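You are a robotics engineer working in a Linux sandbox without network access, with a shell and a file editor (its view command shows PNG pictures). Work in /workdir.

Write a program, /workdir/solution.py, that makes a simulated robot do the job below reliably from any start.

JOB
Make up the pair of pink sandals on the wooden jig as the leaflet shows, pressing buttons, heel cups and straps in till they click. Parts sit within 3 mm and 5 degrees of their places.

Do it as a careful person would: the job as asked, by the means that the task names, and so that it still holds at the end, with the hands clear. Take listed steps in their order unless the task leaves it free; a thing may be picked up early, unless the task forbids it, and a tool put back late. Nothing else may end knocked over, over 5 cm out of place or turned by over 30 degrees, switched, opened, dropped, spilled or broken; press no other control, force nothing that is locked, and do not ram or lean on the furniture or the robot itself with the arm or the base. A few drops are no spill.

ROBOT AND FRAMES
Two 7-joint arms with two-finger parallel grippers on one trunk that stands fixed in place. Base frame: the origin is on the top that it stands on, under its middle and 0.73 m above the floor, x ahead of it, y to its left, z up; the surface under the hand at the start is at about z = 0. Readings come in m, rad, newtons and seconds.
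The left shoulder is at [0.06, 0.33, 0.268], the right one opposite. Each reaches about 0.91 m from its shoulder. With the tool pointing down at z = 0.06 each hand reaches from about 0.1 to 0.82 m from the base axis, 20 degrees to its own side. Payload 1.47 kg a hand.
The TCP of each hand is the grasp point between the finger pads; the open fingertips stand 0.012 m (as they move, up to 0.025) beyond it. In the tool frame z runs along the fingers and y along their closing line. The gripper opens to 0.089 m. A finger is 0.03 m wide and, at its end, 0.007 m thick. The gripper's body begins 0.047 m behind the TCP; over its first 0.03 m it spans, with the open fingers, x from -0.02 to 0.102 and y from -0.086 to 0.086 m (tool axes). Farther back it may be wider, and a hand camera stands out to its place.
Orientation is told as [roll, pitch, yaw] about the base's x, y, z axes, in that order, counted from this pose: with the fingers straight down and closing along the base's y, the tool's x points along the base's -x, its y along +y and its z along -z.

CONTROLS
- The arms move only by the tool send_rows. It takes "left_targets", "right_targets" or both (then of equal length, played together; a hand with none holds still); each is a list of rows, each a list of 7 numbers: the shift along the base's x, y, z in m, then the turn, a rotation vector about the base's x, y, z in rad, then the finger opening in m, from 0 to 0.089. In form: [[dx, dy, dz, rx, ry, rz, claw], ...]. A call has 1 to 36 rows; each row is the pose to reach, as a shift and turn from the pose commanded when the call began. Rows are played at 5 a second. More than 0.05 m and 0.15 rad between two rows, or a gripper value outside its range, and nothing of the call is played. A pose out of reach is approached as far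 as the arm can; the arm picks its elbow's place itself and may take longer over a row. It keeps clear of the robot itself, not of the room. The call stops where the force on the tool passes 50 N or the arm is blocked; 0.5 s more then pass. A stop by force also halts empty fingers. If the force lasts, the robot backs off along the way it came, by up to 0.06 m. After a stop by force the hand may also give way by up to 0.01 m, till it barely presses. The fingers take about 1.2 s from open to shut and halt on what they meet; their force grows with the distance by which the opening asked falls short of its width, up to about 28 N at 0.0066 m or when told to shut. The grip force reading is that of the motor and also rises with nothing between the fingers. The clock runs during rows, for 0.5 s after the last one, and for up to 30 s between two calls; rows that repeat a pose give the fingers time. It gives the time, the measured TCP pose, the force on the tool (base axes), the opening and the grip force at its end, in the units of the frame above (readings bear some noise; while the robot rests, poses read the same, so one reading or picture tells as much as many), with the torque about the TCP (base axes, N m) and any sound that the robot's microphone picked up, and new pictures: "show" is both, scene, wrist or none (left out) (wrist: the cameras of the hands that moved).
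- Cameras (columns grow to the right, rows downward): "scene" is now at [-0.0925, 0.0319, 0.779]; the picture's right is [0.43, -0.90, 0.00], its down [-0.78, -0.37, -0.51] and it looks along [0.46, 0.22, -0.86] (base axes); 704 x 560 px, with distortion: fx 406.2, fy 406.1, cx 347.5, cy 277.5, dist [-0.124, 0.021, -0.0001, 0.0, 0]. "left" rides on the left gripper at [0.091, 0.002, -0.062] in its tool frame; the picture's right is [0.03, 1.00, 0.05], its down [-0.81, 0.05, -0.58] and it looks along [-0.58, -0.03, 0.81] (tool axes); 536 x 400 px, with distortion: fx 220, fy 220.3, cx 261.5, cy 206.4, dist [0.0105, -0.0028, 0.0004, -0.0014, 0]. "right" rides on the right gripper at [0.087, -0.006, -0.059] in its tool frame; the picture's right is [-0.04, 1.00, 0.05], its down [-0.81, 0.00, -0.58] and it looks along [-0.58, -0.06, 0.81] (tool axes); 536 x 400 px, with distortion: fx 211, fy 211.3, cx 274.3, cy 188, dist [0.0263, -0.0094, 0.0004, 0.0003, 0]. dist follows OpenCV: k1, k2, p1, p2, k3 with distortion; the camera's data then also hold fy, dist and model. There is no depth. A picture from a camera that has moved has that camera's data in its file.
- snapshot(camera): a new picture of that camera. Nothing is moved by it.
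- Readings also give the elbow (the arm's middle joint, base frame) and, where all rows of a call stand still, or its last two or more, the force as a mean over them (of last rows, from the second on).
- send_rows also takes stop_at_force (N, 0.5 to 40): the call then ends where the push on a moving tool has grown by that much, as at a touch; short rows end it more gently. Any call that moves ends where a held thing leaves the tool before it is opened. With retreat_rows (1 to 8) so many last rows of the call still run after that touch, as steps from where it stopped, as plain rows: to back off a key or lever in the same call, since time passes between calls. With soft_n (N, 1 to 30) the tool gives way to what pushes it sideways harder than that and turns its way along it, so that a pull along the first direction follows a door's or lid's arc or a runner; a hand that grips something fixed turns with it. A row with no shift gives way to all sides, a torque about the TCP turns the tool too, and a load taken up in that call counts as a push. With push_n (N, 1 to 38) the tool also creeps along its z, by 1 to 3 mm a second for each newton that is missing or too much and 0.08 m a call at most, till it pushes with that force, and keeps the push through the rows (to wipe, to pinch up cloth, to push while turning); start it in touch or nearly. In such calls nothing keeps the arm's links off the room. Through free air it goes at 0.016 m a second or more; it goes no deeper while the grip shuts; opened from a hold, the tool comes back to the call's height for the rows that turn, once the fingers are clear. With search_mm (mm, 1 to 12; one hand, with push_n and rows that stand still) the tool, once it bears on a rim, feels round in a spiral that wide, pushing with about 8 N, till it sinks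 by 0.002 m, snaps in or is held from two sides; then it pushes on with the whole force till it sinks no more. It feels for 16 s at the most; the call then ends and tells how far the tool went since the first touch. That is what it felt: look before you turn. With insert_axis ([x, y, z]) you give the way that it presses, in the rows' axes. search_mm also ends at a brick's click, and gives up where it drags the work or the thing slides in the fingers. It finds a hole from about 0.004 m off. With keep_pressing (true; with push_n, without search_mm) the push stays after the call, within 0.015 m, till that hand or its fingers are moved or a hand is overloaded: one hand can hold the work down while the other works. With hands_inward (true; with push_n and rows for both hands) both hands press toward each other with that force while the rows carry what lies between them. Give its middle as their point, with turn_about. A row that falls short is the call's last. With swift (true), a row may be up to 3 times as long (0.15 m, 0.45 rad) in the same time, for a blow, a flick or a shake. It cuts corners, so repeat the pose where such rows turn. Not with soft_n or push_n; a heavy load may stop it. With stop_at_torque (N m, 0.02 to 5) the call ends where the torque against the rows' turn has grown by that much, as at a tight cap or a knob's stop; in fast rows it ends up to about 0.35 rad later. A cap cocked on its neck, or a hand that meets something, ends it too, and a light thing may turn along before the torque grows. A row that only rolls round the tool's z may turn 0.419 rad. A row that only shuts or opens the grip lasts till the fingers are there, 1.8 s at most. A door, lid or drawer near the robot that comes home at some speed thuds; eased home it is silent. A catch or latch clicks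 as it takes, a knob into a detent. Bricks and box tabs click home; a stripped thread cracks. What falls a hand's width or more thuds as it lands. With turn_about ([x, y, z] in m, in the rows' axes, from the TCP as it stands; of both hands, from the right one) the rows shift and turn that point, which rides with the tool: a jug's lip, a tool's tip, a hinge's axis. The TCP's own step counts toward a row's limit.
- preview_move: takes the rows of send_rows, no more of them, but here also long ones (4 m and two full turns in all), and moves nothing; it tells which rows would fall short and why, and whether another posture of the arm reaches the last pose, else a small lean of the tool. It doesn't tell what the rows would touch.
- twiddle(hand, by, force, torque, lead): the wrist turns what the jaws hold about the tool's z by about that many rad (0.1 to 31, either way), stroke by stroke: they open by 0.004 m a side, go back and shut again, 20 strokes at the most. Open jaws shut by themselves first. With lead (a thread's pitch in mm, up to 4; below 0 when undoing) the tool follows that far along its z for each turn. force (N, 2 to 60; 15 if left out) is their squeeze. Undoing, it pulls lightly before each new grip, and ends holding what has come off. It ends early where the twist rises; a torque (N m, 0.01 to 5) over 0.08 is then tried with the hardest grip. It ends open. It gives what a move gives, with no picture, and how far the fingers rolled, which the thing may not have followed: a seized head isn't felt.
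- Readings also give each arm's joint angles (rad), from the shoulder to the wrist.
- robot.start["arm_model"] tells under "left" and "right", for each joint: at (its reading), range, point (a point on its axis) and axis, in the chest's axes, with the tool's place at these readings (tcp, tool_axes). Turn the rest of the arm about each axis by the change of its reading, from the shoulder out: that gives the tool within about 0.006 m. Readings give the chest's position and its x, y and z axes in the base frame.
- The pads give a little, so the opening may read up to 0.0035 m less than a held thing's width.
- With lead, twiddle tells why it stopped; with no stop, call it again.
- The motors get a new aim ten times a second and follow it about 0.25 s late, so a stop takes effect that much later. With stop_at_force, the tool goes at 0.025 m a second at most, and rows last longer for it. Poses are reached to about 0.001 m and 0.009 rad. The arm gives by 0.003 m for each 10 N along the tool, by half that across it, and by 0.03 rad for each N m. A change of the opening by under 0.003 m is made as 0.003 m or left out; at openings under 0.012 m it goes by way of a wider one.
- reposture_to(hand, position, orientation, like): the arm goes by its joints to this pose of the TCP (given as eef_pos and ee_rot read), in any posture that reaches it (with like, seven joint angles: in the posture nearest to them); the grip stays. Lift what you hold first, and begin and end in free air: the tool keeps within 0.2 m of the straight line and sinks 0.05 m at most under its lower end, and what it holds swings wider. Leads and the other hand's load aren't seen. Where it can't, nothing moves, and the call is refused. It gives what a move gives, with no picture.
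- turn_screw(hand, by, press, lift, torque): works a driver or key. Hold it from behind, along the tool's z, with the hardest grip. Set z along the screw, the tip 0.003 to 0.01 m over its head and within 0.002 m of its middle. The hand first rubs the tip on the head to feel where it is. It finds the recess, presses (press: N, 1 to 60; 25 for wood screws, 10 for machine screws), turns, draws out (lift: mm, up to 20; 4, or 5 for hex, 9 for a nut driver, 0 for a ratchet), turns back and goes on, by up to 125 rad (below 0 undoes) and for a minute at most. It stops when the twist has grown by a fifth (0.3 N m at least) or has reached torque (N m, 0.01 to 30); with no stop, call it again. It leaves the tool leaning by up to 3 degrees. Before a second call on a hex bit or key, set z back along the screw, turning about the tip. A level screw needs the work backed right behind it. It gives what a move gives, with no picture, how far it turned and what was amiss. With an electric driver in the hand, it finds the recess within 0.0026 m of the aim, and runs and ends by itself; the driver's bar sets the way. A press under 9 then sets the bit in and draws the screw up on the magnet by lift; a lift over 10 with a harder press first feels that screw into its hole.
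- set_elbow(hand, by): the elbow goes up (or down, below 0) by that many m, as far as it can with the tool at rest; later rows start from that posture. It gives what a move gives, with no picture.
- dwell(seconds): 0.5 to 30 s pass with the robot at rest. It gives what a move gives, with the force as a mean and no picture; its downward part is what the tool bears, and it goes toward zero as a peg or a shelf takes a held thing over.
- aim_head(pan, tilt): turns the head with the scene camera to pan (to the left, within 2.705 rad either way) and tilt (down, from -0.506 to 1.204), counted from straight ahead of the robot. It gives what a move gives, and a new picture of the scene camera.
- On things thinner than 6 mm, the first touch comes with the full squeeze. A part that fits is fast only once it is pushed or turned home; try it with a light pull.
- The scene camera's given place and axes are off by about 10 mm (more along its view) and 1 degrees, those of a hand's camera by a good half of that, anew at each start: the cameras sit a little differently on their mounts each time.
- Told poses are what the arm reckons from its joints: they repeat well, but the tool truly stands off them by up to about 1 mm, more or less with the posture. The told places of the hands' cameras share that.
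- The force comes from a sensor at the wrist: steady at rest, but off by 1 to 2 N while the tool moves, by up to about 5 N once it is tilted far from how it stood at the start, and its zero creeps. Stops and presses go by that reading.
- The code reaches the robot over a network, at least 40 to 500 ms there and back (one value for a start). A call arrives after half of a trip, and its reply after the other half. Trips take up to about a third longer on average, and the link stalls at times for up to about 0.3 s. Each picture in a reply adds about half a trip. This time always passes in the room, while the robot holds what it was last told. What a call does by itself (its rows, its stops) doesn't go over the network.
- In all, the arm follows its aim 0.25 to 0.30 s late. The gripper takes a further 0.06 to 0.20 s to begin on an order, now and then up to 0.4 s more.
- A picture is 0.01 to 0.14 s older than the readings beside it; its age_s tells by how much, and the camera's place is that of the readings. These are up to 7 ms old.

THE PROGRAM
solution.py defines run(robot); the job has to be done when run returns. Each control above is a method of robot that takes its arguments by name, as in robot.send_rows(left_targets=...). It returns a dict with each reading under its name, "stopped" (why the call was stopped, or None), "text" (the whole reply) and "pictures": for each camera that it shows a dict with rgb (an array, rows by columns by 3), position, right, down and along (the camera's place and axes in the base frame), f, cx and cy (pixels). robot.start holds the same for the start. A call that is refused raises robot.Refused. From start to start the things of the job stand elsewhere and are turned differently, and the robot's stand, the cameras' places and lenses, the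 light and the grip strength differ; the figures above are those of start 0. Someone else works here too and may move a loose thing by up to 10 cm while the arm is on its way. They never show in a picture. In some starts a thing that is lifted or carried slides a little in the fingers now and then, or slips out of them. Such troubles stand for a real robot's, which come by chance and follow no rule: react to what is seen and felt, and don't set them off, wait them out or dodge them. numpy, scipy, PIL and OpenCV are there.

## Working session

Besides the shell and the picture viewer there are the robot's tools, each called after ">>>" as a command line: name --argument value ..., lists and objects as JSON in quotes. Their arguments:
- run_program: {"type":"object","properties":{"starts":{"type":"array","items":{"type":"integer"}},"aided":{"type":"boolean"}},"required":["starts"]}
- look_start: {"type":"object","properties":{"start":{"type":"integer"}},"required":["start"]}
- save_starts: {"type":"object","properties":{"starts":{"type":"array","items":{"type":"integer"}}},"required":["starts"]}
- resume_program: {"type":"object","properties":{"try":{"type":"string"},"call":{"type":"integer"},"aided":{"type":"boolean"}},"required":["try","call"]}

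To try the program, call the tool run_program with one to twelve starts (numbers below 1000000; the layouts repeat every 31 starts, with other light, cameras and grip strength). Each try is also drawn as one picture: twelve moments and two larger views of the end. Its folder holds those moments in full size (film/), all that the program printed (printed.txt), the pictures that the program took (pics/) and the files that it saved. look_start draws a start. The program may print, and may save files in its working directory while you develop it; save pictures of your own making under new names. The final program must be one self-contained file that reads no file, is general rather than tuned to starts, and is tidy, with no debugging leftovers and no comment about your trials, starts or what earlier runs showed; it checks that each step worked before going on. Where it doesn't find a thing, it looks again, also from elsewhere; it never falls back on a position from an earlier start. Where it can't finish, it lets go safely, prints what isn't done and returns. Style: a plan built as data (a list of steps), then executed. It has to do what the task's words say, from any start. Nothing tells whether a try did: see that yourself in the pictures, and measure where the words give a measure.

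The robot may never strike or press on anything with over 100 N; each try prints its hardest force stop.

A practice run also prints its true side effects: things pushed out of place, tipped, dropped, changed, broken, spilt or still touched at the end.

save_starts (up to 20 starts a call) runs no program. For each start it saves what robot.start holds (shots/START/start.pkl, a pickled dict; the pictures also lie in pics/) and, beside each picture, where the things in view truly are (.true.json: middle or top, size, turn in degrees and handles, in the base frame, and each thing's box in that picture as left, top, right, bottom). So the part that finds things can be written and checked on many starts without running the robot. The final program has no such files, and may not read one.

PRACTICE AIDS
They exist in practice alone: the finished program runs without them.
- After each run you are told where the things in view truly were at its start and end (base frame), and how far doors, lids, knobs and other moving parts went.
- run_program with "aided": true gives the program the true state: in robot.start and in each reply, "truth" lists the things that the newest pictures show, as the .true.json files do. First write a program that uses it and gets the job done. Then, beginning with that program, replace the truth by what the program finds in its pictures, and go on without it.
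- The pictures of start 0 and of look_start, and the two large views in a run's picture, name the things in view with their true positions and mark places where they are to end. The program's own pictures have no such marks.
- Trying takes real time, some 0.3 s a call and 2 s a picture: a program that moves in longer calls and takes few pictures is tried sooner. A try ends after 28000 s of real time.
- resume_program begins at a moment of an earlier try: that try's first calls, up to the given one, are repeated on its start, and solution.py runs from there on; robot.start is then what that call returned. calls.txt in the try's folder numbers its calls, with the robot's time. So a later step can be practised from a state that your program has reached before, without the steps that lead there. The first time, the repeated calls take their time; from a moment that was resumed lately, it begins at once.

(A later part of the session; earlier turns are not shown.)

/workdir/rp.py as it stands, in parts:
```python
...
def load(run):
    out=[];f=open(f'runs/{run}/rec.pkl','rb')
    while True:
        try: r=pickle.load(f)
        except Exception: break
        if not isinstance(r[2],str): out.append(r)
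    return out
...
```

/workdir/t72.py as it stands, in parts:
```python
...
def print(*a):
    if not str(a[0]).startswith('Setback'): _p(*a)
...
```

```bash
cd /workdir && cat src/90_run.py src/40_find.py; cat build.py dev/rec.py dev/full.py ed.py
```

```text
# ---------------------------------------------------------------- the plan

Step = namedtuple("Step", "action seat")

# The leaflet, picture by picture: the part, the layers that it goes on, and its places on the left sandal.
LEAFLET = [("outsole", ["jig"], [(0, SANDAL_OFFSET)]),
           ("midsole", ["outsole"], [(0, 0)]),
           ("footbed", ["outsole", "midsole"], [(0, 0)]),
           ("button", ["footbed"], DOWELS),
           ("heel cup", ["footbed"], DOWELS[:1]),
           ("buckle strap", ["footbed"], [STRAPS["buckle strap"]["at"]]),
           ("flower strap", ["footbed"], [STRAPS["flower strap"]["at"]])]
PLAN = [Step(action, Seat(kind, sandal, layers[0], (*place, sum(THICKNESS[layer] for layer in layers))))
        for kind, layers, places in LEAFLET for sandal in SIDES for place in places
        for action in (["place"] if kind in SOLES else ["place", "press"])]
ATTEMPTS = 15


def describe(step):
    return f"{step.action} the {step.seat.kind} of the {'left' if step.seat.sandal == LEFT else 'right'} sandal"


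def open_steps(bench):
    """The steps of the plan that are still to do."""
    parts = {part.seat: part for part in bench.parts} if bench else {}
    return [step for step in PLAN if step.seat not in parts or (step.action == "press" and not parts[step.seat].clicked)]


def run(robot):
    maker, attempts = Maker(robot), Counter()

    def attempt(action, *arguments):
        try:
            action(*arguments)
        except (Setback, robot.Refused, ValueError, IndexError, cv2.error) as setback:
            print(f"Setback: {setback}")
            return False
        return True

    while (steps := open_steps(maker.bench)) and attempts[steps[0]] < ATTEMPTS:
        attempts[steps[0]] += 1
        note("=====", describe(steps[0]))
        if maker.bench is None or attempts[steps[0]] % 6 == 0:
            attempt(maker.survey)
        elif not attempt(getattr(maker, steps[0].action), steps[0].seat):
            for remedy in (maker.put_back, maker.let_go, maker.seek_strays):
                attempt(remedy)
    for arm in maker.arms:
        attempt(maker.park, arm)
    print("Not done: " + "; ".join(map(describe, steps)) if steps else "Both sandals are made up.")
# ---------------------------------------------------------------- finding the jig and the parts

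FAINT, LIKELY, SURE = 0.35, 0.42, 0.55  # scores of a fit
COLOURED = {"pink": UPPERS, "teal": ("button",)}

# The ways in which each kind of part comes to rest: its own direction that then points up.
RESTS = {"button": [Z, X, -Z], "heel cup": [Z, X, unit((-0.44, 0, -0.9))]}
RESTS.update({kind: [Z] for kind in SOLES}, **{kind: [Z, X, -Z] for kind in STRAPS})
# The heights and leans at which soles are looked for: flat on the bench first, then propped on other things.
LEVELS = [(0.01, [0 * X])] + [(height, [0 * X, .25 * X, -.25 * X, .17 * Y, -.17 * Y]) for height in (.022, .036, .05)]


class Part:
    """A part of the kit or of the bench, and where it was last seen. Once fitted, a part has its seat."""

    def __init__(self, kind, side, fit):
        self.kind, self.side, self.shape = kind, side, SHAPES[kind, side]
        self.pose, self.scale = fit.pose, fit.scale
        self.score = fit.score * min(1, fit.count / (2 * self.shape.radius / MM))  # a mere glimpse proves little
        self.evidence = (self.score - FAINT) * fit.count
        self.seat, self.clicked = None, False

    @property
    def middle(self):
        return apply(self.pose, self.shape.middle * self.scale)

    @property
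    def skin(self):
        return apply(self.pose, self.shape.skin * self.scale)

    @property
    def triangles(self):
        return apply(self.pose, self.shape.points * self.scale)[self.shape.faces]


def cover(view, parts):
    """The pixels of a view that these parts take up, with a small margin."""
    mask = sum((view.shadow(part.shape, part.pose, part.scale) for part in parts), np.zeros_like(view.free))
    return cv2.dilate(mask, np.ones((5, 5))) > 0


def grounded(part, views, table, screens=()):
    """The part let down onto the bare top, unless it clearly lies on something else."""
    pose, lean = part.pose, 0.0003 / part.shape.radius
    if part.kind in SOLES:
        pose = frame(pose[:3, 3], levelling(pose[:3, 2]) @ pose[:3, :3])
    lift = apply(pose, part.shape.solid * part.scale)[:, 2].min() - table
    slack = (.004, .004, .0002, lean, lean, .04 * (part.kind != "button"), 0)
    lowered = Part(part.kind, part.side, Fit(views, part.shape, raised(pose, -lift), part.scale, slack, screens=screens))
    racked = part.kind in UPPERS and pose[2, 2] > 0.98
    if lift < (0.007 if part.kind == "button" else 0.002) or (lowered.score > 0.8 * part.score and not racked):
        return lowered
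    return part


def best_views(views, place, count):
    """The views that show the place from nearest and steepest."""
    views = [view for view in views if view.shows(view.project(place + 0.03 * np.array([X, -X, Y, -Y]))).sum() > 2]
    return sorted(views, key=lambda view: norm(view.eye - place) ** 2 / (view.eye - place)[2])[:count]


def edge_field(views, grid, height):
    """The direction of the edge that the views show in each cell, as a complex number of twice its angle."""
    total, weights = 0, 1e-4
    for view in views:
        colours, weight = view.flatten(view.rgb, grid, height)
        along_x, along_y = np.gradient(cv2.GaussianBlur(np.log(colours + 10), (0, 0), 0.7), axis=(0, 1))
        field = ((along_x + 1j * along_y) ** 2).sum(2)
        weight = cv2.erode(weight, np.ones((5, 5))) ** 3
        total, weights = total + weight * field / (abs(field) + 0.01), weights + weight
    return ndimage.gaussian_filter(total / weights, 0.8)


def outline_matches(field, grid, loops, count):
    """The best places for any of the closed loops in a field of edges, as level poses."""
    spectrum, best, yaws = fft.fft2(field), np.zeros(grid.size), np.zeros(grid.size)
    for loop, yaw in itertools.product(loops, np.arange(0, 360, 4) * DEG):
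        points = loop @ (1, 1j) * np.exp(1j * yaw) / grid.step
        along = np.roll(points, 1) - np.roll(points, -1)
        stencil = np.zeros(grid.size, np.complex64)
        np.add.at(stencil, (points.real.round().astype(int), points.imag.round().astype(int)), -along / along.conj())
        score = fft.ifft2(spectrum * fft.fft2(stencil).conj()).real / len(points)
        yaws[score > best] = yaw
        best = np.maximum(best, score)
    peaks = np.argwhere((best == ndimage.maximum_filter(best, 15)) & (best > 0.2))
    peaks = sorted(peaks, key=lambda cell: -best[*cell])[:count]
    return [frame(grid.places(cell), rot(Z * yaws[*cell])) for cell in peaks]


def board_rim(size):
    corners = np.array(oblong(0, 0, 0, *size))[:, :2] * MM
    sides = zip(corners, np.roll(corners, -1, 0))
    return np.vstack([np.linspace(a, b, round(norm(b - a) / 0.007), endpoint=False) for a, b in sides])


def find_jig(views, low, high, spots):
    """The jig, whose size and height are those of the kit and the bench."""
    levels = np.arange(-0.01, 0.035, MM)
    top = levels[np.exp(-((spots[:, 2:] - levels) / 0.002) ** 2).sum(0).argmax()]
    grid, found = Grid(low, high, 0.003), []
    field = edge_field(views, grid, top)
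    for size in np.linspace(0.9, 1.1, 9):
        for pose, yaw in itertools.product(outline_matches(field, grid, [board_rim(JIG_SIZE) * size], 2), (0, np.pi)):
            guess = at_height(pose, top - THICKNESS["jig"] * MM) @ frame(axes=rot(Z * yaw))
            fit = Fit(best_views(views, pose[:3, 3], 5), SHAPES["jig", 0], guess, size,
                      (.005, .005, .004, 0, 0, .03, .03), (9, 6, 4, 3, 2, 1.5))
            found.append(Part("jig", 0, fit))
    if not any(jig.score > SURE for jig in found):
        raise Setback("the jig isn't to be seen")
    return max(found, key=lambda jig: jig.score)


def find_racks(views, jig):
    """The racks on either side of the jig."""
    racks = []
    for side in SIDES:
        middle = apply(jig.pose, 0.3 * side * Y)[:2]
        grid = Grid(middle - 0.25, middle + 0.25, 0.003)
        field = edge_field(views, grid, jig.pose[2, 3] + THICKNESS["rack"] * MM)
        fits = [Fit(best_views(views, pose[:3, 3], 6), SHAPES["rack", 0], at_height(pose, jig.pose[2, 3]), jig.scale,
                    (.008, .008, .0005, 0, 0, .03, 0), (9, 6, 4, 2.5, 1.5))
                for pose in outline_matches(field, grid, [board_rim(RACK_SIZE) * jig.scale], 4)]
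        racks += sorted((fit for fit in fits if fit.score > FAINT), key=lambda fit: fit.score)[-1:]
    return [Part("rack", 0, fit) for fit in racks]


def find_leaflet(views, jig):
    """The leaflet that leans behind the jig."""
    fits = [Fit(views[:12], SHAPES["leaflet", 0], jig.pose @ frame((0.65 * JIG_SIZE[0] * MM, aside, 0)), size,
                (.01, .02, 0, 0, .005, .03, .03), (12, 9, 6, 4, 2.5))
            for aside in np.linspace(-0.15, 0.15, 13) for size in (0.96, 1.04)]
    if (fit := max(fits, key=lambda fit: fit.score)).score < FAINT:
        raise Setback("the leaflet isn't to be seen")
    return Part("leaflet", 0, fit)


def sole_kind(views, pose):
    """Which layer a sole at this pose is, by its colour."""
    samples = [view.flatten(view.rgb, Grid((-0.06, -0.015), (0.06, 0.015), 0.003, pose)) for view in views]
    red, green, blue = np.median(np.vstack([colours[weight > 0] for colours, weight in samples]), 0)
    return "midsole" if red ** 2 > 2.1 * green * blue else "footbed" if red * (red / blue) ** 3 > 200 else "outsole"


def find_soles(views, low, high, jig, known, height, leans):
    """The soles between two corners that have their top about so high, other than those that are known."""
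    grid, top = Grid(low, high, 0.003), jig.pose[2, 3] + height
    loops, found = [outline(side) * MM * jig.scale for side in SIDES], []
    for pose in outline_matches(edge_field(views, grid, top), grid, loops, 12):
        pose = at_height(pose, top)
        if not (near := best_views(views, pose[:3, 3], 4)):
            continue
        kind, tries = sole_kind(near, pose), []
        alike = [part for part in known if part.kind == kind]
        if len(alike) > 1 or any(norm((part.middle - pose[:3, 3])[:2]) < 0.02 for part in alike):
            continue
        for side, yaw, lean in itertools.product([-part.side for part in alike] or SIDES, (0, np.pi), leans):
            guess = pose @ frame(-Z * THICKNESS[kind] * MM, rot(lean) @ rot(Z * yaw))
            fit = Fit(near, SHAPES[kind, side], guess, jig.scale, (.005,) * 3 + (.05,) * 3 + (0,), (9, 6, 4, 2.5, 1.5))
            tries.append(Part(kind, side, fit))
        found.append(grounded(max(tries, key=lambda part: part.score), near, jig.pose[2, 3]))
    return found


def coloured_points(views, material, low, high, table):
    """The places over the bench where the views agree in showing the material's colour."""
    grid, tints, points = Grid(low, high, 0.003), [view.tint(material) for view in views], []
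    for height in table + np.arange(0.002, 0.09, 0.004):
        tint, weight = np.stack([view.flatten(image, grid, height) for view, image in zip(views, tints)], 1)
        agreed = ((tint * weight).sum(0) > 0.5 * weight.sum(0)) & (((tint > 0.4) & (weight > 0)).sum(0) > 1)
        points.append(grid.places(np.argwhere(agreed)) + Z * height)
    return np.vstack(points)


def button_by_hole(views, button, screens):
    """The button, turned over if the views show its hole on the other face."""
    votes = 0
    for view in views:
        toward = unit(view.eye - button.middle) @ button.pose[:3, 2]
        face = button.pose @ frame(Z * 8.5 * MM * (toward > 0))
        green, weight = view.flatten(view.rgb[..., 1].copy(), Grid((-0.007,) * 2, (0.008,) * 2, MM, face))
        if abs(toward) > 0.4 and weight.all():
            rim = np.median([green[0], green[-1], green[:, 0], green[:, -1]])
            hole = cv2.blur(green, (3, 3))[5:-5, 5:-5].min() < 0.6 * rim
            votes += (1 if hole == (toward < 0) else -1) / norm(view.eye - button.middle)
    if votes >= 0:
        return button
    pose = button.pose @ frame(2 * button.shape.middle * button.scale, rot(Y * np.pi))
    return Part("button", 0, Fit(views, button.shape, pose, button.scale, (.002,) * 3 + (.02, .02, 0, 0), screens=screens))


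class Blob:
    """A spot of colour, as the views show it on small screens set square to their lines of sight."""
    STEP, CELLS = 0.003, 48

    def __init__(self, views, material, centre, known):
        self.material, self.centre, self.views, self.screens = material, centre, [], []
        self.neighbours = [part for part in known if norm(part.middle - centre) < 0.07 + part.shape.radius]
        alike = [part for part in self.neighbours if part.kind in COLOURED[material]]
        corner = np.full(2, self.STEP * self.CELLS / 2)
        for view in best_views(views, centre, 6):
            axes = levelling(unit(centre - view.eye)).T
            odds, weight = view.flatten((view.tint(material) - 0.4) * ~cover(view, alike),
                                        Grid(-corner, corner, self.STEP, frame(centre, axes)))
            if (odds[16:-16, 16:-16] > 0).sum() > 12:
                self.views.append(view)
                self.screens.append((axes, fft.rfft2(odds * (weight > 0))))

    def poses(self, shape, scale, turns, floor, ceiling):
        """The poses, with the foot between two heights, in which the shape's coloured side best covers the spot."""
        coloured = shape.skin_stuff == MATERIALS.index(self.material)
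        points, normals = (shape.skin[coloured] - shape.middle) * scale / self.STEP, shape.skin_normals[coloured]
        shifts, scores = np.argwhere(np.ones((17, 17, 19))) - (8, 8, 13), 0
        for axes, spectrum in self.screens:
            turn, point = np.nonzero(axes[:, 2] @ turns @ normals.T < 0)
            rows, columns = ((axes.T @ turns)[:, :2] @ points.T)[turn, :, point].round().astype(int).T
            stencils = np.zeros((len(turns), self.CELLS, self.CELLS), np.float32)
            stencils[turn, rows, columns] = 1
            rows, columns = (shifts @ axes[:, :2] + self.CELLS / 2).round().astype(int).T
            scores += fft.irfft2(spectrum * fft.rfft2(stencils).conj())[:, rows, columns]
        feet = (turns[:, 2] @ (shape.solid - shape.middle).T).min(1, keepdims=True) * scale
        feet = feet + self.centre[2] + shifts[:, 2] * self.STEP
        scores[(feet < floor) | (feet > ceiling)] = -np.inf
        merit, poses = scores.max(1), []
        for _ in range(4):
            turn, shift = turns[merit.argmax()], shifts[scores[merit.argmax()].argmax()] * self.STEP
            poses.append(frame(self.centre + shift - turn @ shape.middle * scale, turn))
            merit[(turns * turn).sum((1, 2)) > 2.5] = -np.inf
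        return poses

    def identify(self, scale, table):
        """The part that best explains the spot: one at rest, or else one that leans any way."""
        tries, screens = [], [part.triangles for part in self.neighbours]
        for leaning in (False, True):
            for kind in COLOURED[self.material]:
                turns = [rot(Z * yaw) @ levelling(up) for up in RESTS[kind] for yaw in np.arange(0, 360, 10) * DEG]
                turns = np.array(turns + list(Rotation.random(1500, 0).as_matrix()) * leaning)
                slack = (.004, .004, .004) + (.2 if leaning else .04,) * 2 + (.2, 0)
                for pose in self.poses(SHAPES[kind, 0], scale, turns, table - 0.003, table + (.06 if leaning else .016)):
                    fit = Fit(self.views, SHAPES[kind, 0], pose, scale, slack, (5, 4, 3, 2, 1.5), screens)
                    tries.append(Part(kind, 0, fit))
            best = max(tries, key=lambda part: part.evidence)
            if best.kind == "button":
                best = button_by_hole(self.views, best, screens)
            if (best := grounded(best, self.views, table, screens)).score > SURE:
                break
        return best


def unexplained(points, views, part):
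    """Those of the points that most views don't show within the part's outline."""
    votes = np.zeros(len(points))
    for view in best_views(views, part.middle, 8):
        pixels = view.project(points)
        shown = view.shows(pixels)
        columns, rows = pixels[shown].round().astype(int).T
        votes[shown] += cover(view, [part])[rows, columns] - 0.55
    return points[votes <= 0]


def find_small_parts(views, material, low, high, jig, known):
    """Yields the parts of one colour between two corners, other than those that are known."""
    points, known = coloured_points(views, material, low, high, jig.pose[2, 3]), list(known)
    for part in known:
        if part.kind in COLOURED[material]:
            points = unexplained(points, views, part)
    for _ in range(32):
        crowd = max(KDTree(points).query_ball_point(points[::5], 0.035), key=len, default=[])
        if len(crowd) < 15:
            break
        blob = Blob(views, material, points[crowd].mean(0), known)
        points = np.delete(points, crowd, 0)
        if blob.views and (part := blob.identify(jig.scale, jig.pose[2, 3])).score > LIKELY:
            points = unexplained(points, views, part)
            known.append(part)
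            yield part


import glob,sys
# build.py [-n MAXPREFIX] [dev files...]
a=sys.argv[1:]; top='99'
if a[:1]==['-n']: top=a[1]; a=a[2:]
s=''.join(open(f).read() for f in sorted(glob.glob('src/*.py')) if f[4:6]<=top).rstrip('\n')+'\n'
for f in a: s+='\n\n'+open(f).read()
open('solution.py','w').write(s); compile(s,'solution.py','exec'); print(s.count('\n'),'lines')
import dis,builtins,types
def walk(c):
    yield c
    for k in c.co_consts:
        if isinstance(k,types.CodeType): yield from walk(k)
code=compile(s,'solution.py','exec'); g={'__name__':'x'}; exec(code,g)
miss={i.argval for c in walk(code) for i in dis.get_instructions(c) if i.opname=='LOAD_GLOBAL' and i.argval not in g and not hasattr(builtins,i.argval)}
print('UNDEFINED',miss) if miss else print('names ok', 'run' in g)
import pickle, time, traceback
np.set_printoptions(suppress=True, precision=2, linewidth=200)
LOG = open('log.txt', 'w')
def log(*a):
    print(f'[{Rec.n} t{Rec.t:.0f}]', *a, file=LOG, flush=True)
class Rec:
    n = 0; t = 0
    def __init__(s, r):
        s.r = r; s.start = r.start; s.Refused = r.Refused; s.f = open('rec.pkl', 'wb'); pickle.dump(('start', {}, dict(r.start)), s.f); Rec.truth = r.start.get('truth'); Rec.last = r.start
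    def __getattr__(s, name):
        def call(**kw):
            try: r = getattr(s.r, name)(**kw)
            except s.r.Refused as e:
                pickle.dump((name, kw, str(e)), s.f); log('REFUSED', name, str(e)); raise
            Rec.n += 1; Rec.t = r.get('t', Rec.t); pickle.dump((name, kw, dict(r)), s.f); s.f.flush()
            if r.get('pictures'): Rec.truth = r.get('truth')
            if 't' in r:
                Rec.last = r
                extra = [l for l in r['text'].split('\n') if not l.startswith(('t:', 'left_', 'right_', 'chest', 'head', 'stops so', 'left joints', 'right joints'))]
                if extra: log('  >', ' | '.join(extra)[:260])
            elif name == 'preview_move' and 'short' in r['text']: log('  >', r['text'][:200])
            return r
        return call
import sys
def note(*a, part=None, pose=None):
    a = [round(float(x), 3) if isinstance(x, (float, np.floating)) else x for x in a]
    if part is not None and Rec.truth:
        m = apply(pose, part.shape.middle * part.scale); K = [k for k in Rec.truth if part.kind in k['name']]
        if K: k = min(K, key=lambda k: norm(k['centre'] - m)); a += ['vs truth', (m - k['centre']) * 1000, k['tilt']]
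    log(*a)
_print, _run = print, run
def print(*a, **k):
    if k: return _print(*a, **k)
    log('PRINT', *a)
    if sys.exc_info()[0] not in (None, Setback): log(traceback.format_exc()[-700:])
    if not str(a[0]).startswith(('Setback', '  ')): _print(str(a[0])[:100])
def run(robot):
    t = time.time()
    try: _run(Rec(robot))
    except Exception: log(traceback.format_exc()); raise
    finally: log('real', time.time() - t, 'cpu', time.process_time())
def sub(f,*pairs):
    s=open(f).read()
    for a,b in zip(pairs[::2],pairs[1::2]):
        assert s.count(a)==1,(f,s.count(a),a[:70])
        s=s.replace(a,b)
    open(f,'w').write(s)
```

```bash
cd /workdir && cat src/11_shapes.py && cat t72.py t73.py t74.py t71.py dev/again.py
```

```text
# The kit at scale 1, in mm, for the left sandal: x runs from the heel to the toe, y to the outer side.
OUTLINE = np.array([
    (-87.3, 1.0), (-85.2, 11.5), (-79.4, 20.4), (-70.5, 26.4), (-60, 27.9), (-45, 28.4), (-30, 29.3),
    (-15, 29.8), (-2, 31.1), (12, 33.5), (28, 35.2), (43, 34.8), (57.1, 30.8), (70.3, 23.2), (80.4, 13.6),
    (85.8, 4.6), (87.7, -4), (85.7, -12.9), (79.3, -21.4), (68.2, -29), (55.1, -33.6), (41, -35.3),
    (27, -33.9), (12, -30.1), (0.1, -26), (-9, -23.5), (-17, -23), (-30, -24.3), (-45, -25.8), (-60, -26.3),
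    (-70.6, -25.1), (-79.7, -18.8), (-85.3, -9.7)])
THICKNESS = {"jig": 14.0, "rack": 12.6, "outsole": 8.3, "midsole": 12.8, "footbed": 8.8}
DOWELS, DOWEL_TOP = [(-58.1, 0.7), (18.3, 0.7)], 36.4
JIG_SIZE, RACK_SIZE, SANDAL_OFFSET = (210.3, 236.2), (71.6, 266.5), 59.95
LEAFLET_SIZE = 147, 415, 269  # how far it leans back, its width and its height
PINS, PIN_HEIGHT = [(-91.5, 1), (-61.7, 32), (-61.7, -30.5), (36.5, 39.3), (36.5, -39.3), (92, -4)], 11
TAB_DEPTH, CUP_RADIUS, CUP_TAB = 7.6, 20.85, 17.85
STRAPS = {"buckle strap": dict(at=(-6.8, 3.25), span=20.87, rise=35.9, top=44.5),
          "flower strap": dict(at=(42.15, -0.2), span=28.68, rise=23.6, top=33.6)}
SOLES = ("outsole", "midsole", "footbed")
UPPERS = ("heel cup", "buckle strap", "flower strap")
LEFT, RIGHT = SIDES = 1, -1


def outline(side):
    """The sole's rim as a smooth loop that begins and ends at the heel."""
    ahead = np.roll(OUTLINE, -1, 0)
    halfway = (9 * (OUTLINE + ahead) - np.roll(OUTLINE, 1, 0) - np.roll(ahead, -1, 0)) / 16
    return np.stack([halfway, ahead], 1).reshape(-1, 2) * (1, side)


def sole_shape(kind, side):
    rim, top = outline(side), THICKNESS[kind]
    body = [[(*a, 0), (*a, top), (*b, top), (*b, 0)] for a, b in zip(rim[:len(OUTLINE)], rim[::-1])]
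    if kind == "outsole":
        profile = (top, 3.05), (DOWEL_TOP - 2.5, 3.05), (DOWEL_TOP, 2)
        dowels = [("dowel", [circle(x, y * side, z, radius, 10) for z, radius in profile]) for x, y in DOWELS]
        return Shape([("black", body)] + dowels)
    holes = [circle(x, y * side, top, 3.35) for x, y in DOWELS]
    if kind == "footbed":
        x, y = DOWELS[0]
        holes.append(oblong(x - CUP_RADIUS, y * side, top, 3.8, 10.8))
        for sign in (1, -1):
            holes.append(oblong(x + CUP_TAB, y * side + sign * CUP_RADIUS, top, 10.8, 3.8))
            holes += [oblong(strap["at"][0], strap["at"][1] * side + sign * strap["span"], top, 14.8, 3.8)
                      for strap in STRAPS.values()]
    return Shape([("cork" if kind == "midsole" else "cream", body)], [("hole", hole) for hole in holes])


def jig_shape():
    top = THICKNESS["jig"]
    lines = [("line", [(x, y + side * SANDAL_OFFSET, top) for x, y in outline(side)[::-side]]) for side in SIDES]
    pins = [("unseen", [circle(x, (y + SANDAL_OFFSET) * side, z, 3, 6) for z in (top, top + PIN_HEIGHT)])
            for x, y in PINS for side in SIDES]
    return Shape([("wood", [oblong(-0.3, 0, z, *JIG_SIZE) for z in (0, top)])] + pins, lines)


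def tab(x, y, length, width):
    taper = (2.6, 2) if length > width else (2, 2.6)
    return "pink", [oblong(x, y, 0, length, width), oblong(x, y, -4.6, length, width),
                    oblong(x, y, -TAB_DEPTH, length - taper[0], width - taper[1])]


def strap_shape(kind):
    span, rise, top = (STRAPS[kind][key] for key in ("span", "rise", "top"))
    angles = np.linspace(0, np.pi, 23)
    arch = np.c_[np.cos(angles), np.sin(angles)]
    arch /= (abs(arch) ** 2.5).sum(1, keepdims=True) ** 0.4
    normals = unit(np.sign(arch) * abs(arch) ** 1.5 / (span, rise))
    band = [[(x, *(point + normal * out)) for x, out, _ in oblong(0, 0, 0, 19, 4.2)]
            for point, normal in zip(arch * (span, rise), normals)]
    if kind == "buckle strap":
        ornament = "gold", [oblong(0, 0, z, 17.9, 19.3) for z in (37, top)]
    else:
        ornament = "white", [circle(0, 0, z, radius, 12) for z, radius in ((25.9, 10.6), (32.2, 10.6), (top, 8.2))]
    return Shape([("pink", band), ornament, tab(0, span, 13.9, 3.3), tab(0, -span, 13.9, 3.3)])


def cup_shape():
    angles = np.r_[0, 0, np.linspace(0, np.pi, 15), np.pi, np.pi] + np.pi / 2
    normals = np.c_[np.cos(angles), np.sin(angles)]
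    path = normals * CUP_RADIUS + np.outer(np.r_[24, 12, np.zeros(15), 12, 24], (1, 0))
    heights = np.interp(path[:, 0], (-CUP_RADIUS, 0, 24), (34.6, 29.7, 17.8))
    wall = [[(*(point + normal * out), z)
             for z, out in ((0, -2.2), (0, 2.1), (top - 2.1, 1.9), (top, 2.1), (top, -1.8), (top - 2.1, -2))]
            for point, normal, top in zip(path, normals, heights)]
    return Shape([("pink pink white white white pink", wall), tab(-CUP_RADIUS, 0, 3.2, 10),
                  tab(CUP_TAB, CUP_RADIUS, 10, 3.2), tab(CUP_TAB, -CUP_RADIUS, 10, 3.2)])


def button_shape():
    profile = (0, 11.4), (7, 11.4), (9, 8), (9.7, 3)
    return Shape([("teal", [circle(0, 0, z, radius, 20) for z, radius in profile])],
                 [("hole", circle(0, 0, 0, 3.35)[::-1])])


# Shapes by kind and side; the side is 0 for parts that fit either sandal.
SHAPES = {(kind, side): sole_shape(kind, side) for kind in SOLES for side in SIDES}
SHAPES.update({(kind, 0): strap_shape(kind) for kind in STRAPS})
SHAPES.update({("heel cup", 0): cup_shape(), ("button", 0): button_shape(), ("jig", 0): jig_shape()})
SHAPES["rack", 0] = Shape([("wood", [oblong(0, 0, z, *RACK_SIZE) for z in (0, THICKNESS["rack"])])])
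SHAPES["leaflet", 0] = Shape([("white", [oblong(x + 2, 0, z, 4, LEAFLET_SIZE[1])
                                         for x, z in ((0, 0), LEAFLET_SIZE[::2])])])

WIDE_OPEN = 0.089
PLAY = 5 * MM  # between a part and each finger that is about to close on it


def fingertip(opening):
    """How far beyond the TCP the fingers end: they swing forward on their links as they close."""
    return np.sqrt(0.055 ** 2 - (opening / 2 - 0.009) ** 2) - 0.030


def hand_shape(opening):
    """What the gripper hides from its own camera, in the tool's frame."""
    tip, inner = fingertip(opening) / MM, opening / MM / 2
    lofts = [("unseen", [oblong(0, 0, -44, 44, 70), oblong(0, 0, -70, 70, 100), oblong(0, 0, -130, 80, 110)])]
    for sign in (1, -1):
        profile = (tip + 1.5, 0, 8), (tip - 18, 0, 10), (tip - 30, 0, 17), (tip - 52, 0, 35), (tip - 68, -20, 35)
        finger = [oblong(0, sign * (inner + (a + b) / 2), z, 33, b - a + 1) for z, a, b in profile]
        lofts.append(("unseen", finger + [oblong(0, sign * 35, -95, 33, 60)]))
    return Shape(lofts)


def hand_points(width):
    """Points on the fingers, as they close on this width, and on the rest of the hand, in the tool's frame."""
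    tip, inner, play = fingertip(width) / MM, width / MM / 2, PLAY / MM

    def section(back, thickness, across, along):
        return [(x, sign * (inner + y), tip - back) for sign in (1, -1)
                for y in np.linspace(play + thickness, 1, across) for x in np.linspace(-15, 15, along)]

    fingers = section(0, 7.5, 4, 9) + section(8, 8.5, 3, 3) + section(18, 10, 3, 3) + section(30, 17, 3, 3)
    body = section(41, 28, 2, 3) + section(52, 41, 3, 3) + section(68, 41, 1, 3)
    body += oblong(0, 0, -47, 40, 60) + oblong(0, 0, -72, 60, 100) + oblong(0, 0, -100, 40, 130)
    body += [point for z in (-95, -130, -170, -210, -250, -295) for point in circle(0, 0, z, 42, 8)]
    body += oblong(93, 0, -48, 26, 32) + oblong(103, 0, -72, 36, 32) + [(93, 0, -45), (70, 0, -75)]
    return np.array(fingers) * MM, np.array(body) * MM


exec(open('dev/again.py').read())
_p=print
def print(*a):
    if not str(a[0]).startswith('Setback'): _p(*a)
RUN=sys.argv[1]
def hook(F):
    Arm.__getstate__=lambda s:{k:v for k,v in s.__dict__.items() if k!='robot'}
    t=Planner.transfer
    def tr(self,seat):
        if F.n>=int(sys.argv[2]): print(F.n);pickle.dump((self.bench,self.arms,self.part,seat,self.mishaps),open(f'/tmp/stuck{F.n}.pkl','wb'))
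        return t(self,seat)
    Planner.transfer=tr
again(RUN,hook,int(sys.argv[3]))
exec(open('dev/replay.py').read())
def note(*a,**k): pass
bench,arms,part,seat,mis=pickle.load(open(f'/tmp/stuck{sys.argv[1]}.pkl','rb'))
def show(arm,t,w):
    b=hand_points(w)[1]
    print(arm.name,'p',t[:3,3],'x',t[:3,0],'z',t[:3,2],'q',arm.posture(t),'intr',[round(arm.intrusion(apply(raised(t,h),hand_points(w)[1]))*1000) for h,w in ((0,w),(.06,w),(.06,w+.02))],'strain',round(arm.strain(t),2))
for i in range(4):
    P=Planner(bench,arms,part,mis);t=P.transfer(seat)
    if not t: break
    print(round(t.cost,2),t.final,end=' ');show(t.arm,t.pose@t.grip,t.width);mis.append((t.arm,t.pose@t.grip))
s=P.stroke()
if s: print('stroke',s.cost,s.last[:3,3]);show(s.arm,s.first,0)
exec(open('dev/replay.py').read())
def note(*a,**k): pass
bench,arms,part,seat,mis=pickle.load(open(f'/tmp/stuck{sys.argv[1]}.pkl','rb'))
P=Planner(bench,arms,part,[]);G=P.grips;print(part.middle)
for arm in arms:
    rows=[]
    for pose in twins(part,part.pose):
        T=pose@G.poses;B=apply(pose,G.bodies);F=apply(pose,G.fingers);c=P.taking(pose)[arms.index(arm)]
        lean=np.arccos(-T[:,2,2].clip(-1,1))/DEG;I=arm.intrusion(B+Z*.03);S=arm.strain(T);N=P.relief.sunk(B,NEAR);D=P.relief.sunk(F,SNUG)
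        for k in np.flatnonzero((lean<68)&(I<0)&np.isfinite(S)&(D<.0006)): rows.append((round(lean[k]/15)*15,round(bearing(-T[k,:3,2])/DEG/15)*15,int(T[k,2,0]>0),c[k],I[k]*1000,S[k],N[k]*1000,D[k]*1000,G.costs[k],T[k]))
    best={}
    for r in rows:
        if r[:3] not in best or (r[3]+r[8],r[4])<(best[r[:3]][3]+best[r[:3]][8],best[r[:3]][4]): best[r[:3]]=r
    for k in sorted(best):
        r=best[k];a=P.awkwardness(arm,r[-1])
        if r[4]<-8 and (np.isfinite(a) or np.isfinite(r[3])): print(arm.name[0],k,np.array(r[3:9]).round(1),round(a,1))
exec(open('dev/replay.py').read())
for n in sys.argv[1:]:
    bench,arms,hold,arm,legs,L,aims=pickle.load(open(f'/tmp/cr{n}.pkl','rb'));R=Relief(bench,hold and hold.part);P=np.vstack(hand_points(arm.claw))
    for a in aims[-5:]:
        q=apply(inv(a),L.skin);r=norm(q[:,:2],axis=1);k=np.argmin(r+(q[:,2]>-.08))
        print(n,a[:3,3]*1000,[round(R.sunk(apply(a,P),m)*1000) for m in MARGINS],q[k]*1000,hold and round(R.sunk(apply(a@inv(hold.grip),hold.part.shape.skin*hold.part.scale),NEAR)*1000))
import pickle,os,sys,time,numpy as np
from rp import load
np.set_printoptions(suppress=True,precision=2,linewidth=200)
class Done(BaseException): pass
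class Fake:
    class Refused(Exception): pass
    def __init__(s,run,upto=1e9): s.R=load(run);s.start=s.R[0][2];s.i=0;s.n=0;s.upto=upto;s.truth=None
    def __getattr__(s,name):
        def call(**kw):
            s.i+=1
            if s.i>=len(s.R) or s.n>=s.upto: raise Done
            nm,_,r=s.R[s.i]
            if nm!=name: print('DIVERGED at',s.n,nm,name);raise Done
            if isinstance(r,str): raise s.Refused(r)
            s.n+=1
            if r.get('pictures'): s.truth=r.get('truth')
            return r
        return call
def again(run,hook=None,upto=1e9,src=None):
    """replays; returns (globals, maker, fake)"""
    s=open(src or f'runs/{run}/solution.py').read().split('\n\nimport pickle, time, traceback')[0]
    g=sys.modules['__main__'].__dict__;keep=g.get('note');exec(s,g);g['note']=keep or (lambda *a,**k:None);F=Fake(run,upto);M=[]
    init=g['Maker'].__init__
    def i2(self,r): init(self,r);M.append(self)
    g['Maker'].__init__=i2
    if hook: hook(F)
    try: g['run'](F)
    except Done: pass
    return M[0],F
```

```bash
cd /workdir && ls -la /tmp/*.pkl; python lg.py 052_start161 | cut -c1-200 | head -70
```

```text
-rw-r--r-- 1 agent agent     53772 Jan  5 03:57 /tmp/A.pkl
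-rw-r--r-- 1 agent agent  21762140 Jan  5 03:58 /tmp/b119.pkl
-rw-r--r-- 1 agent agent  21826964 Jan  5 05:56 /tmp/cr171.pkl
-rw-r--r-- 1 agent agent  21828886 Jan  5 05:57 /tmp/cr581.pkl
-rw-r--r-- 1 agent agent  21825214 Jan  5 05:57 /tmp/cr583.pkl
-rw-r--r-- 1 agent agent  21825020 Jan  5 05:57 /tmp/cr587.pkl
-rw-r--r-- 1 agent agent 273231461 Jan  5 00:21 /tmp/cups.pkl
-rw-r--r-- 1 agent agent      4715 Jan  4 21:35 /tmp/finds_024_start120.pkl
-rw-r--r-- 1 agent agent      3750 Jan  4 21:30 /tmp/finds_024_start94.pkl
-rw-r--r-- 1 agent agent      3962 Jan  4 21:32 /tmp/finds_024_start98.pkl
-rw-r--r-- 1 agent agent      3857 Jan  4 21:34 /tmp/finds_024_start99.pkl
-rw-r--r-- 1 agent agent      4296 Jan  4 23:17 /tmp/finds_034_start107.pkl
-rw-r--r-- 1 agent agent      4393 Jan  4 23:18 /tmp/finds_034_start110.pkl
-rw-r--r-- 1 agent agent     11826 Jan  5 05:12 /tmp/finds_051_start150.pkl
-rw-r--r-- 1 agent agent  59373943 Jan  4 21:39 /tmp/jig106.pkl
-rw-r--r-- 1 agent agent  59590544 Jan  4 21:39 /tmp/jig160.pkl
-rw-r--r-- 1 agent agent 128311092 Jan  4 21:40 /tmp/jig217.pkl
-rw-r--r-- 1 agent agent  59767160 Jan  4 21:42 /tmp/jig52.pkl
-rw-r--r-- 1 agent agent  59000399 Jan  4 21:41 /tmp/jig53.pkl
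-rw-r--r-- 1 agent agent   6680039 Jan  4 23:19 /tmp/moves.pkl
-rw-r--r-- 1 agent agent    227976 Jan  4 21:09 /tmp/press.pkl
-rw-r--r-- 1 agent agent  59843583 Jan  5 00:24 /tmp/stock_035_start138_57.pkl
-rw-r--r-- 1 agent agent 109279349 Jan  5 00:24 /tmp/stock_035_start138_99.pkl
-rw-r--r-- 1 agent agent 189404607 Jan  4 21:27 /tmp/stuck.pkl
-rw-r--r-- 1 agent agent  87255991 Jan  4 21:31 /tmp/stuck1079.pkl
-rw-r--r-- 1 agent agent  87215791 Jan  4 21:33 /tmp/stuck1266.pkl
-rw-r--r-- 1 agent agent  87260279 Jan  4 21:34 /tmp/stuck1460.pkl
-rw-r--r-- 1 agent agent  21762685 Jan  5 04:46 /tmp/stuck204.pkl
-rw-r--r-- 1 agent agent  21704125 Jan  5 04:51 /tmp/stuck269.pkl
-rw-r--r-- 1 agent agent  35422953 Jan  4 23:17 /tmp/stuck282.pkl
-rw-r--r-- 1 agent agent  35422953 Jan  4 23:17 /tmp/stuck294.pkl
-rw-r--r-- 1 agent agent  35422953 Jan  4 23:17 /tmp/stuck306.pkl
-rw-r--r-- 1 agent agent  35422953 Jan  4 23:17 /tmp/stuck318.pkl
-rw-r--r-- 1 agent agent  35422953 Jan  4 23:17 /tmp/stuck330.pkl
-rw-r--r-- 1 agent agent  35422953 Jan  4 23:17 /tmp/stuck342.pkl
-rw-r--r-- 1 agent agent  35422953 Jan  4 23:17 /tmp/stuck354.pkl
-rw-r--r-- 1 agent agent  35422953 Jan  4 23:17 /tmp/stuck366.pkl
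-rw-r--r-- 1 agent agent  35422953 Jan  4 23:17 /tmp/stuck378.pkl
-rw-r--r-- 1 agent agent  21762484 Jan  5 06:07 /tmp/stuck512.pkl
-rw-r--r-- 1 agent agent  35423265 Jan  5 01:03 /tmp/stuck556.pkl
-rw-r--r-- 1 agent agent  30850235 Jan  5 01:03 /tmp/stuck565.pkl
-rw-r--r-- 1 agent agent  30850235 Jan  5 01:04 /tmp/stuck573.pkl
-rw-r--r-- 1 agent agent  21762463 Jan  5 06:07 /tmp/stuck579.pkl
-rw-r--r-- 1 agent agent  30850235 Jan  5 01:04 /tmp/stuck581.pkl
-rw-r--r-- 1 agent agent  30850235 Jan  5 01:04 /tmp/stuck589.pkl
-rw-r--r-- 1 agent agent  30850235 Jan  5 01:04 /tmp/stuck597.pkl
-rw-r--r-- 1 agent agent  30850235 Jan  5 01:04 /tmp/stuck605.pkl
-rw-r--r-- 1 agent agent  30850235 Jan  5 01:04 /tmp/stuck613.pkl
-rw-r--r-- 1 agent agent  30850235 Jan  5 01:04 /tmp/stuck621.pkl
-rw-r--r-- 1 agent agent  30850244 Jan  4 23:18 /tmp/stuck629.pkl
-rw-r--r-- 1 agent agent  30850244 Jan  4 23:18 /tmp/stuck637.pkl
-rw-r--r-- 1 agent agent  30850244 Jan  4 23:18 /tmp/stuck645.pkl
-rw-r--r-- 1 agent agent  30850244 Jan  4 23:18 /tmp/stuck653.pkl
-rw-r--r-- 1 agent agent  30850244 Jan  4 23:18 /tmp/stuck661.pkl
-rw-r--r-- 1 agent agent  30850244 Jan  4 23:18 /tmp/stuck669.pkl
-rw-r--r-- 1 agent agent  45347561 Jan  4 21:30 /tmp/stuck995.pkl
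54 stock -0.003 175.307 Counter() [] <place outsole of left>
108 stock -0.002 175.093 Counter() []
242 ! miss footbed (0, 0) <place footbed of left>
250 ! miss footbed (-1, 0)
257 ! miss footbed (1, 0)
278 the fingers didn't close on the footbed <place footbed of right>
308 the held thing left the tool <place footbed of right>
514 the arm was blocked (arm near the robot's body) <place button of right>
523 the left arm finds no way down <place button of right>
533 the left arm finds no way down <place button of right>
537 the arm fell short <place button of right>
545 the left arm finds no way down <place button of right>
604 stock -0.003 175.093 Counter() [] <place button of right>
650 stock -0.003 175.093 Counter() []
656 the left arm finds no way up <place button of right>
666 the right arm can't get down to the button <place button of right>
670 the arm was blocked (arm near the robot's body) <place button of right>
749 stock -0.003 175.093 Counter() [] <place button of right>
799 stock -0.003 175.093 Counter() []
826 Not done: place the button of the right sandal; press the button of the right sandal; place the heel cup of the left sandal; press the heel cup of the left sandal; place 
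826 real 1294.65829539299 cpu 182.357012323
```

```bash
cd /workdir && rm -f /tmp/stuck{1079,1266,1460,282,294,306,318,330,342,354,366,378,556,565,573,581,589,597,605,613,621,629,637,645,653,661,669,995}.pkl /tmp/stuck.pkl /tmp/jig*.pkl /tmp/cups.pkl; export OMP_NUM_THREADS=1; python t73.py 512; python t74.py 512; python - <<'E'
import pickle,numpy as np
s=pickle.load(open('shots/0/start.pkl','rb'));print(np.array(s['arm_model']['left']['range']).round(2).tolist())
E
python lg.py 052_start161 655 672 | cut -c1-330
```

```text
5.47 False left p [0.16 0.38 0.02] x [ 0.   -0.51  0.86] z [ 0.   -0.86 -0.51] q [-1.62  0.24  0.42  2.78  0.28  1.14 -2.98] intr [-13, -13, -9] strain 0.11
6.32 False left p [0.16 0.38 0.02] x [ 0.   -0.51  0.86] z [ 0.   -0.86 -0.51] q [-1.62  0.24  0.42  2.78  0.28  1.14 -2.98] intr [-13, -13, -9] strain 0.11
7.17 False left p [0.16 0.38 0.02] x [ 0.   -0.51  0.86] z [ 0.   -0.86 -0.51] q [-1.62  0.24  0.42  2.78  0.28  1.14 -2.98] intr [-13, -13, -9] strain 0.11
8.02 False left p [0.16 0.38 0.02] x [ 0.   -0.51  0.86] z [ 0.   -0.86 -0.51] q [-1.62  0.24  0.42  2.78  0.28  1.14 -2.98] intr [-13, -13, -9] strain 0.11
stroke 0.8606949357583079 [0.18 0.41 0.03]
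left p [0.18 0.33 0.03] x [ 0.34 -0.94  0.  ] z [-0.72 -0.26 -0.64] q [-0.22  0.12  0.01  2.75  0.11  1.14 -1.53] intr [-39, -39, -32] strain 0.05
[0.16 0.36 0.  ]
l (45, -45, 0) [  inf -10.9   0.5  11.   -2.7   1.9] 0.0
l (45, -45, 1) [  inf -10.9   0.6  -7.2  -2.7   1.9] 1.6
l (45, -30, 0) [  inf -23.4   0.4  18.   -2.6   1.9] 0.0
l (45, -30, 1) [  inf  -9.5   0.7 -28.6  -2.6   1.9] 1.6
l (45, -15, 0) [  inf -35.3   0.3  18.   -2.6   1.9] 0.0
l (45, 0, 0) [  inf -47.    0.2  17.5  -2.6   1.9] 0.0
l (45, 15, 0) [  inf -52.1   0.2  17.   -2.6   1.9] 0.0
l (45, 30, 0) [  inf -50.4   0.2   9.3  -2.7   1.9] 0.0
l (45, 45, 0) [  inf -41.2   0.2   8.9  -2.7   1.9] 0.0
l (45, 60, 0) [  inf -29.3   0.3   8.7  -2.8   1.9] 0.0
l (45, 75, 0) [  inf -17.5   0.4   8.5  -2.9   1.9] 0.0
l (45, 75, 1) [  2.  -12.3   0.6 -31.   -1.7   1.5] 1.6
l (60, -45, 0) [  inf -21.7   0.   42.5  -2.    1.9] 0.0
l (60, -45, 1) [  1.8 -21.7   0.  -11.   -2.    1.9] inf
l (60, -30, 0) [  inf -34.8   0.   55.6  -1.9   1.9] 0.0
l (60, -30, 1) [  1.6 -33.7   0.2 -22.   -1.9   1.9] inf
l (60, -15, 0) [  inf -47.5   0.   55.6  -1.9   1.9] 0.0
l (60, -15, 1) [  1.5 -38.    0.4 -10.2  -1.9   1.9] inf
l (60, 0, 0) [  inf -59.3   0.   55.1  -1.9   1.9] 0.0
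l (60, 0, 1) [  1.4 -42.4   0.6 -22.2  -1.9   1.9] inf
l (60, 15, 0) [  inf -64.4   0.   54.7  -1.9   1.9] 0.0
l (60, 15, 1) [  1.4 -46.6   0.6 -22.3  -1.9   1.9] inf
l (60, 30, 0) [  inf -62.7   0.   40.4  -2.    1.9] 0.0
l (60, 30, 1) [  1.4 -44.2   0.6 -22.5  -2.    1.9] inf
l (60, 45, 0) [  inf -53.6   0.   40.   -2.    1.9] 0.0
l (60, 45, 1) [  1.3 -39.8   0.5 -22.7  -2.    1.9] inf
l (60, 60, 0) [  inf -41.2   0.   39.7  -2.1   1.9] 0.0
l (60, 60, 1) [  1.2 -35.5   0.3 -22.8  -2.1   1.9] inf
l (60, 75, 0) [  inf -28.2   0.   39.5  -2.2   1.9] 0.0
l (60, 75, 1) [  1.2 -27.    0.  -22.2  -1.4   1.6] inf
l (60, 90, 0) [  inf -14.5   0.1  39.4  -2.2   1.9] 0.0
l (60, 90, 1) [  1.8 -13.4   0.1 -22.4  -1.4   1.6] 0.4
r (30, -15, 0) [  inf -11.7   0.4  -6.6  -0.4   1.7] 0.1
r (45, -45, 0) [  inf -10.4   0.   11.   -2.7   1.9] 0.1
r (45, -30, 0) [  inf -23.2   0.1  18.   -2.6   1.9] 0.1
r (45, -15, 0) [  inf -35.1   0.4  18.   -2.6   1.9] 0.1
r (60, -45, 0) [  inf -21.5   0.   42.5  -2.    1.9] 0.2
r (60, -30, 0) [  inf -34.6   0.2  55.6  -1.9   1.9] 0.1
[[-3.05, 3.05], [-2.02, 2.06], [-3.05, 3.05], [-0.05, 3.16], [-3.05, 3.05], [-1.66, 3.11], [-3.05, 3.05]]
655  > left hand would fall short: 1-2 ( joint 1 at its end (1 is at the shoulder); short by 0.037 m and 0.0 rad; another posture of the arm reaches the last pose)
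656  > left hand would fall short: 1-4 ( joint 1 at its end (1 is at the shoulder); short by 0.034 m and 0.087 rad; another posture of the arm reaches the last pose)
656 PRINT Setback: the left arm finds no way up
656 ===== place the button of the right sandal
656 transfer button right False 7.009 [0.16 0.36 0.] [0.37 0.2 -0.] 0.023 30.005 30.0
657  > left hand out of reach, approached as far as the arm can: row 1
658 route 0.332 None 0.124
661 route 0.32 None 0.002
663 route 0.321 None 0.001
665 confirm button 0.909 27 [-1.65 0.14 0.03 0.21 0.74 -0.] vs truth [-2.15 -0.04 -0.58] 0
666  > right hand would fall short: 1-2 ( the arm would meet the robot's body; short by 0.018 m and 0.0 rad; another posture of the arm reaches the last pose)
666 PRINT Setback: the right arm can't get down to the button
666 ===== place the button of the right sandal
667 route 0.32 None 0.006
669 route 0.32 None 0.005
670  > the arm was blocked (arm near the robot's body)
670 PRINT Setback: the arm was blocked (arm near the robot's body)
670 ===== place the button of the right sandal
670 transfer button left False 8.007 [0.16 0.36 0.] [0.33 0.57 -0.] 0.023 60.413 60.0
671  > left hand would fall short: row 20 (row 20: the arm would meet the robot's body; short by 0.013 m and 0.0 rad; no clear posture reaches the last pose from here)
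672  > left hand would fall short: row 20 (row 20: the arm would meet the robot's body; short by 0.013 m and 0.0 rad; no clear posture reaches the last pose from here)
```

```bash
cd /workdir && export OMP_NUM_THREADS=1; cat c.py; python lg.py 052_start161 508 516 | cut -c1-260; python c.py 052_start161 left 513 514 668 669 670;  python c.py 052_start161 right 667 668 669 670; grep -h "meet the robot\|near the robot" runs/05[12]*/log.txt | wc -l;  grep -c "meet the robot\|near the robot" runs/0[2345]*/log.txt | grep -v ":0"
```

```text
import sys, rp, numpy as np
np.set_printoptions(suppress=True,precision=3,linewidth=200)
R=rp.load(sys.argv[1]); h=sys.argv[2]
for n in map(int,sys.argv[3:]):
    name,kw,r=R[n]
    print(n,name,{k:(np.array(v)[-1],len(v)) if 'targets' in k else v for k,v in kw.items()})
    if 't' in r: print('  ',r['t'],r[h+'_eef_pos'],r[h+'_ee_rot'],r[h+'_joint angles'],r[h+'_ft_force'],r['stopped'])
    else: print('  ',r['text'][:300])
511  > heard: snap
511 dab 1
512 ===== place the button of the right sandal
512 transfer button left False 5.473 [0.16 0.36 0.] [0.33 0.57 -0.] 0.023 59.288 60.0
513 route 0.127 None 0.001
514  > the arm was blocked (arm near the robot's body)
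514 PRINT Setback: the arm was blocked (arm near the robot's body)
514 ===== place the button of the right sandal
514 transfer button left False 6.323 [0.16 0.36 0.] [0.33 0.57 -0.] 0.023 59.288 60.0
516  > left hand would fall short: row 3 (row 3: the arm would meet the robot's body; short by 0.015 m and 0.0 rad; no clear posture reaches the last pose from here)
513 preview_move {'left_targets': (array([-0.183,  0.052, -0.012,  0.261,  1.683,  2.955,  0.053]), 27)}
   every row is in reach
514 send_rows {'left_targets': (array([-0.183,  0.052, -0.012,  0.261,  1.683,  2.955,  0.053]), 27)}
   602.9 [0.185, 0.4183, 0.0847] [0.014, 1.031, 1.571] [-2.773, -1.136, 1.662, 2.536, 0.845, 2.059, 2.569] [0.4, -0.9, -0.2] stopped in row 27 (left hand): the arm was blocked (arm near the robot's body); the commanded pose is now the measured one
668 send_rows {'right_targets': (array([ 0.248, -0.735,  0.233, -0.465, -0.343, -1.49 ,  0.053]), 22)}
   847.8 [0.3141, 0.5849, 0.3198] [-0.003, -0.002, 2.684] [-0.3, -0.447, -0.387, 2.173, -0.169, 1.388, -1.08] [0.2, -0.6, -0.4] None
669 preview_move {'left_targets': (array([-0.14 , -0.252, -0.235, -0.598,  0.665, -0.713,  0.044]), 9)}
   every row is in reach
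670 send_rows {'left_targets': (array([-0.14 , -0.252, -0.235, -0.598,  0.665, -0.713,  0.044]), 10)}
   850.7 [0.1932, 0.3399, 0.0948] [0.838, -0.005, 1.95] [0.021, -0.131, -0.269, 2.709, 0.073, 1.391, -1.464] [0.6, -0.4, -0.7] stopped in row 10 (left hand): the arm was blocked (arm near the robot's body); the commanded pose is now the measured one
667 preview_move {'right_targets': (array([ 0.248, -0.735,  0.233, -0.465, -0.343, -1.49 ,  0.053]), 20)}
   every row is in reach
668 send_rows {'right_targets': (array([ 0.248, -0.735,  0.233, -0.465, -0.343, -1.49 ,  0.053]), 22)}
   847.8 [0.4181, -0.3729, 0.3199] [-0.002, -0.002, 1.461] [-0.026, -0.405, -0.077, 2.173, -0.03, 1.372, 1.59] [0.4, 0.2, -0.1] None
669 preview_move {'left_targets': (array([-0.14 , -0.252, -0.235, -0.598,  0.665, -0.713,  0.044]), 9)}
   every row is in reach
670 send_rows {'left_targets': (array([-0.14 , -0.252, -0.235, -0.598,  0.665, -0.713,  0.044]), 10)}
   850.7 [0.4188, -0.3725, 0.3198] [-0.002, 0.0, 1.462] [-0.026, -0.403, -0.075, 2.171, -0.031, 1.37, 1.59] [0.4, 0.2, 0.1] stopped in row 10 (left hand): the arm was blocked (arm near the robot's body); the commanded pose is now the measured one
42
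runs/024_start95/log.txt:1
runs/024_start99/log.txt:1
runs/032_start103/log.txt:7
runs/033_start103/log.txt:6
runs/034_start110/log.txt:1
runs/036_start111/log.txt:4
runs/037_start121/log.txt:1
runs/037_start145/log.txt:3
runs/051_start134/log.txt:2
runs/052_start161/log.txt:40
```

```bash
cd /workdir && export OMP_NUM_THREADS=1; cat rp.py | head -20; cat dev/replay.py | head -20; du -sh runs; df -h /workdir | tail -1; ls runs/*/rec.pkl | wc -l
```

```text
import pickle,sys,cv2,numpy as np
def load(run):
    out=[];f=open(f'runs/{run}/rec.pkl','rb')
    while True:
        try: r=pickle.load(f)
        except Exception: break
        if not isinstance(r[2],str): out.append(r)
    return out
if __name__=='__main__':
    # rp.py run cols scale calls...
    R=load(sys.argv[1]);cols=int(sys.argv[2]);sc=float(sys.argv[3]);ims=[]
    for n in map(int,sys.argv[4:]):
        while not R[n][2].get('pictures'): n-=1
        im=list(R[n][2]['pictures'].values())[0]['rgb'][...,::-1].copy();im=cv2.resize(im,(int(536*sc),int(400*sc)),interpolation=cv2.INTER_CUBIC if sc>1 else cv2.INTER_AREA)
        cv2.putText(im,str(n),(4,16),0,.55,(0,255,255),2);ims.append(im)
    ims+=[ims[0]*0]*(-len(ims)%cols);cv2.imwrite('v/a.png',np.vstack([np.hstack(ims[i:i+cols]) for i in range(0,len(ims),cols)]))
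import pickle,sys,glob,time
from rp import load
for f in sorted(glob.glob('src/*.py')): exec(open(f).read())
np.set_printoptions(suppress=True,precision=2,linewidth=200)
def replay(run,ncal):
    R=load(run)
    class Rb: start=R[0][2]
    arms={n:Arm(Rb,n) for n in('left','right')};V={}
    for n,(name,kw,r) in enumerate(R):
        if 't' in r:
            for a in arms.values(): a.read(r)
        if name=='snapshot' and kw['camera'] in arms: V[n]=View(arms[kw['camera']],r['pictures'][kw['camera']]);V[n].truth=r.get('truth');V[n].n=n
    cloud=calibrate(list(arms.values()),list(V.values())[:ncal])
    for v in V.values(): v.update()
    return R,arms,V,cloud
def overlay(V,shape,pose,scale,size=400,screens=()):
    out=[]
    for v in V:
        u=v.project(apply(pose,shape.points*scale)).clip([0,0],[536,400]);c=(u.min(0)+u.max(0))/2;r=np.ptp(u,axis=0).max()/2+6;k=size/2/r
        M=np.array([[k,0,size/2-k*c[0]],[0,k,size/2-k*c[1]]]);im=cv2.warpAffine(v.raw[...,::-1].copy(),M,(size,size),flags=cv2.INTER_CUBIC)
13G	runs
/dev/vda        252G   20G   62G  25% /
70
```

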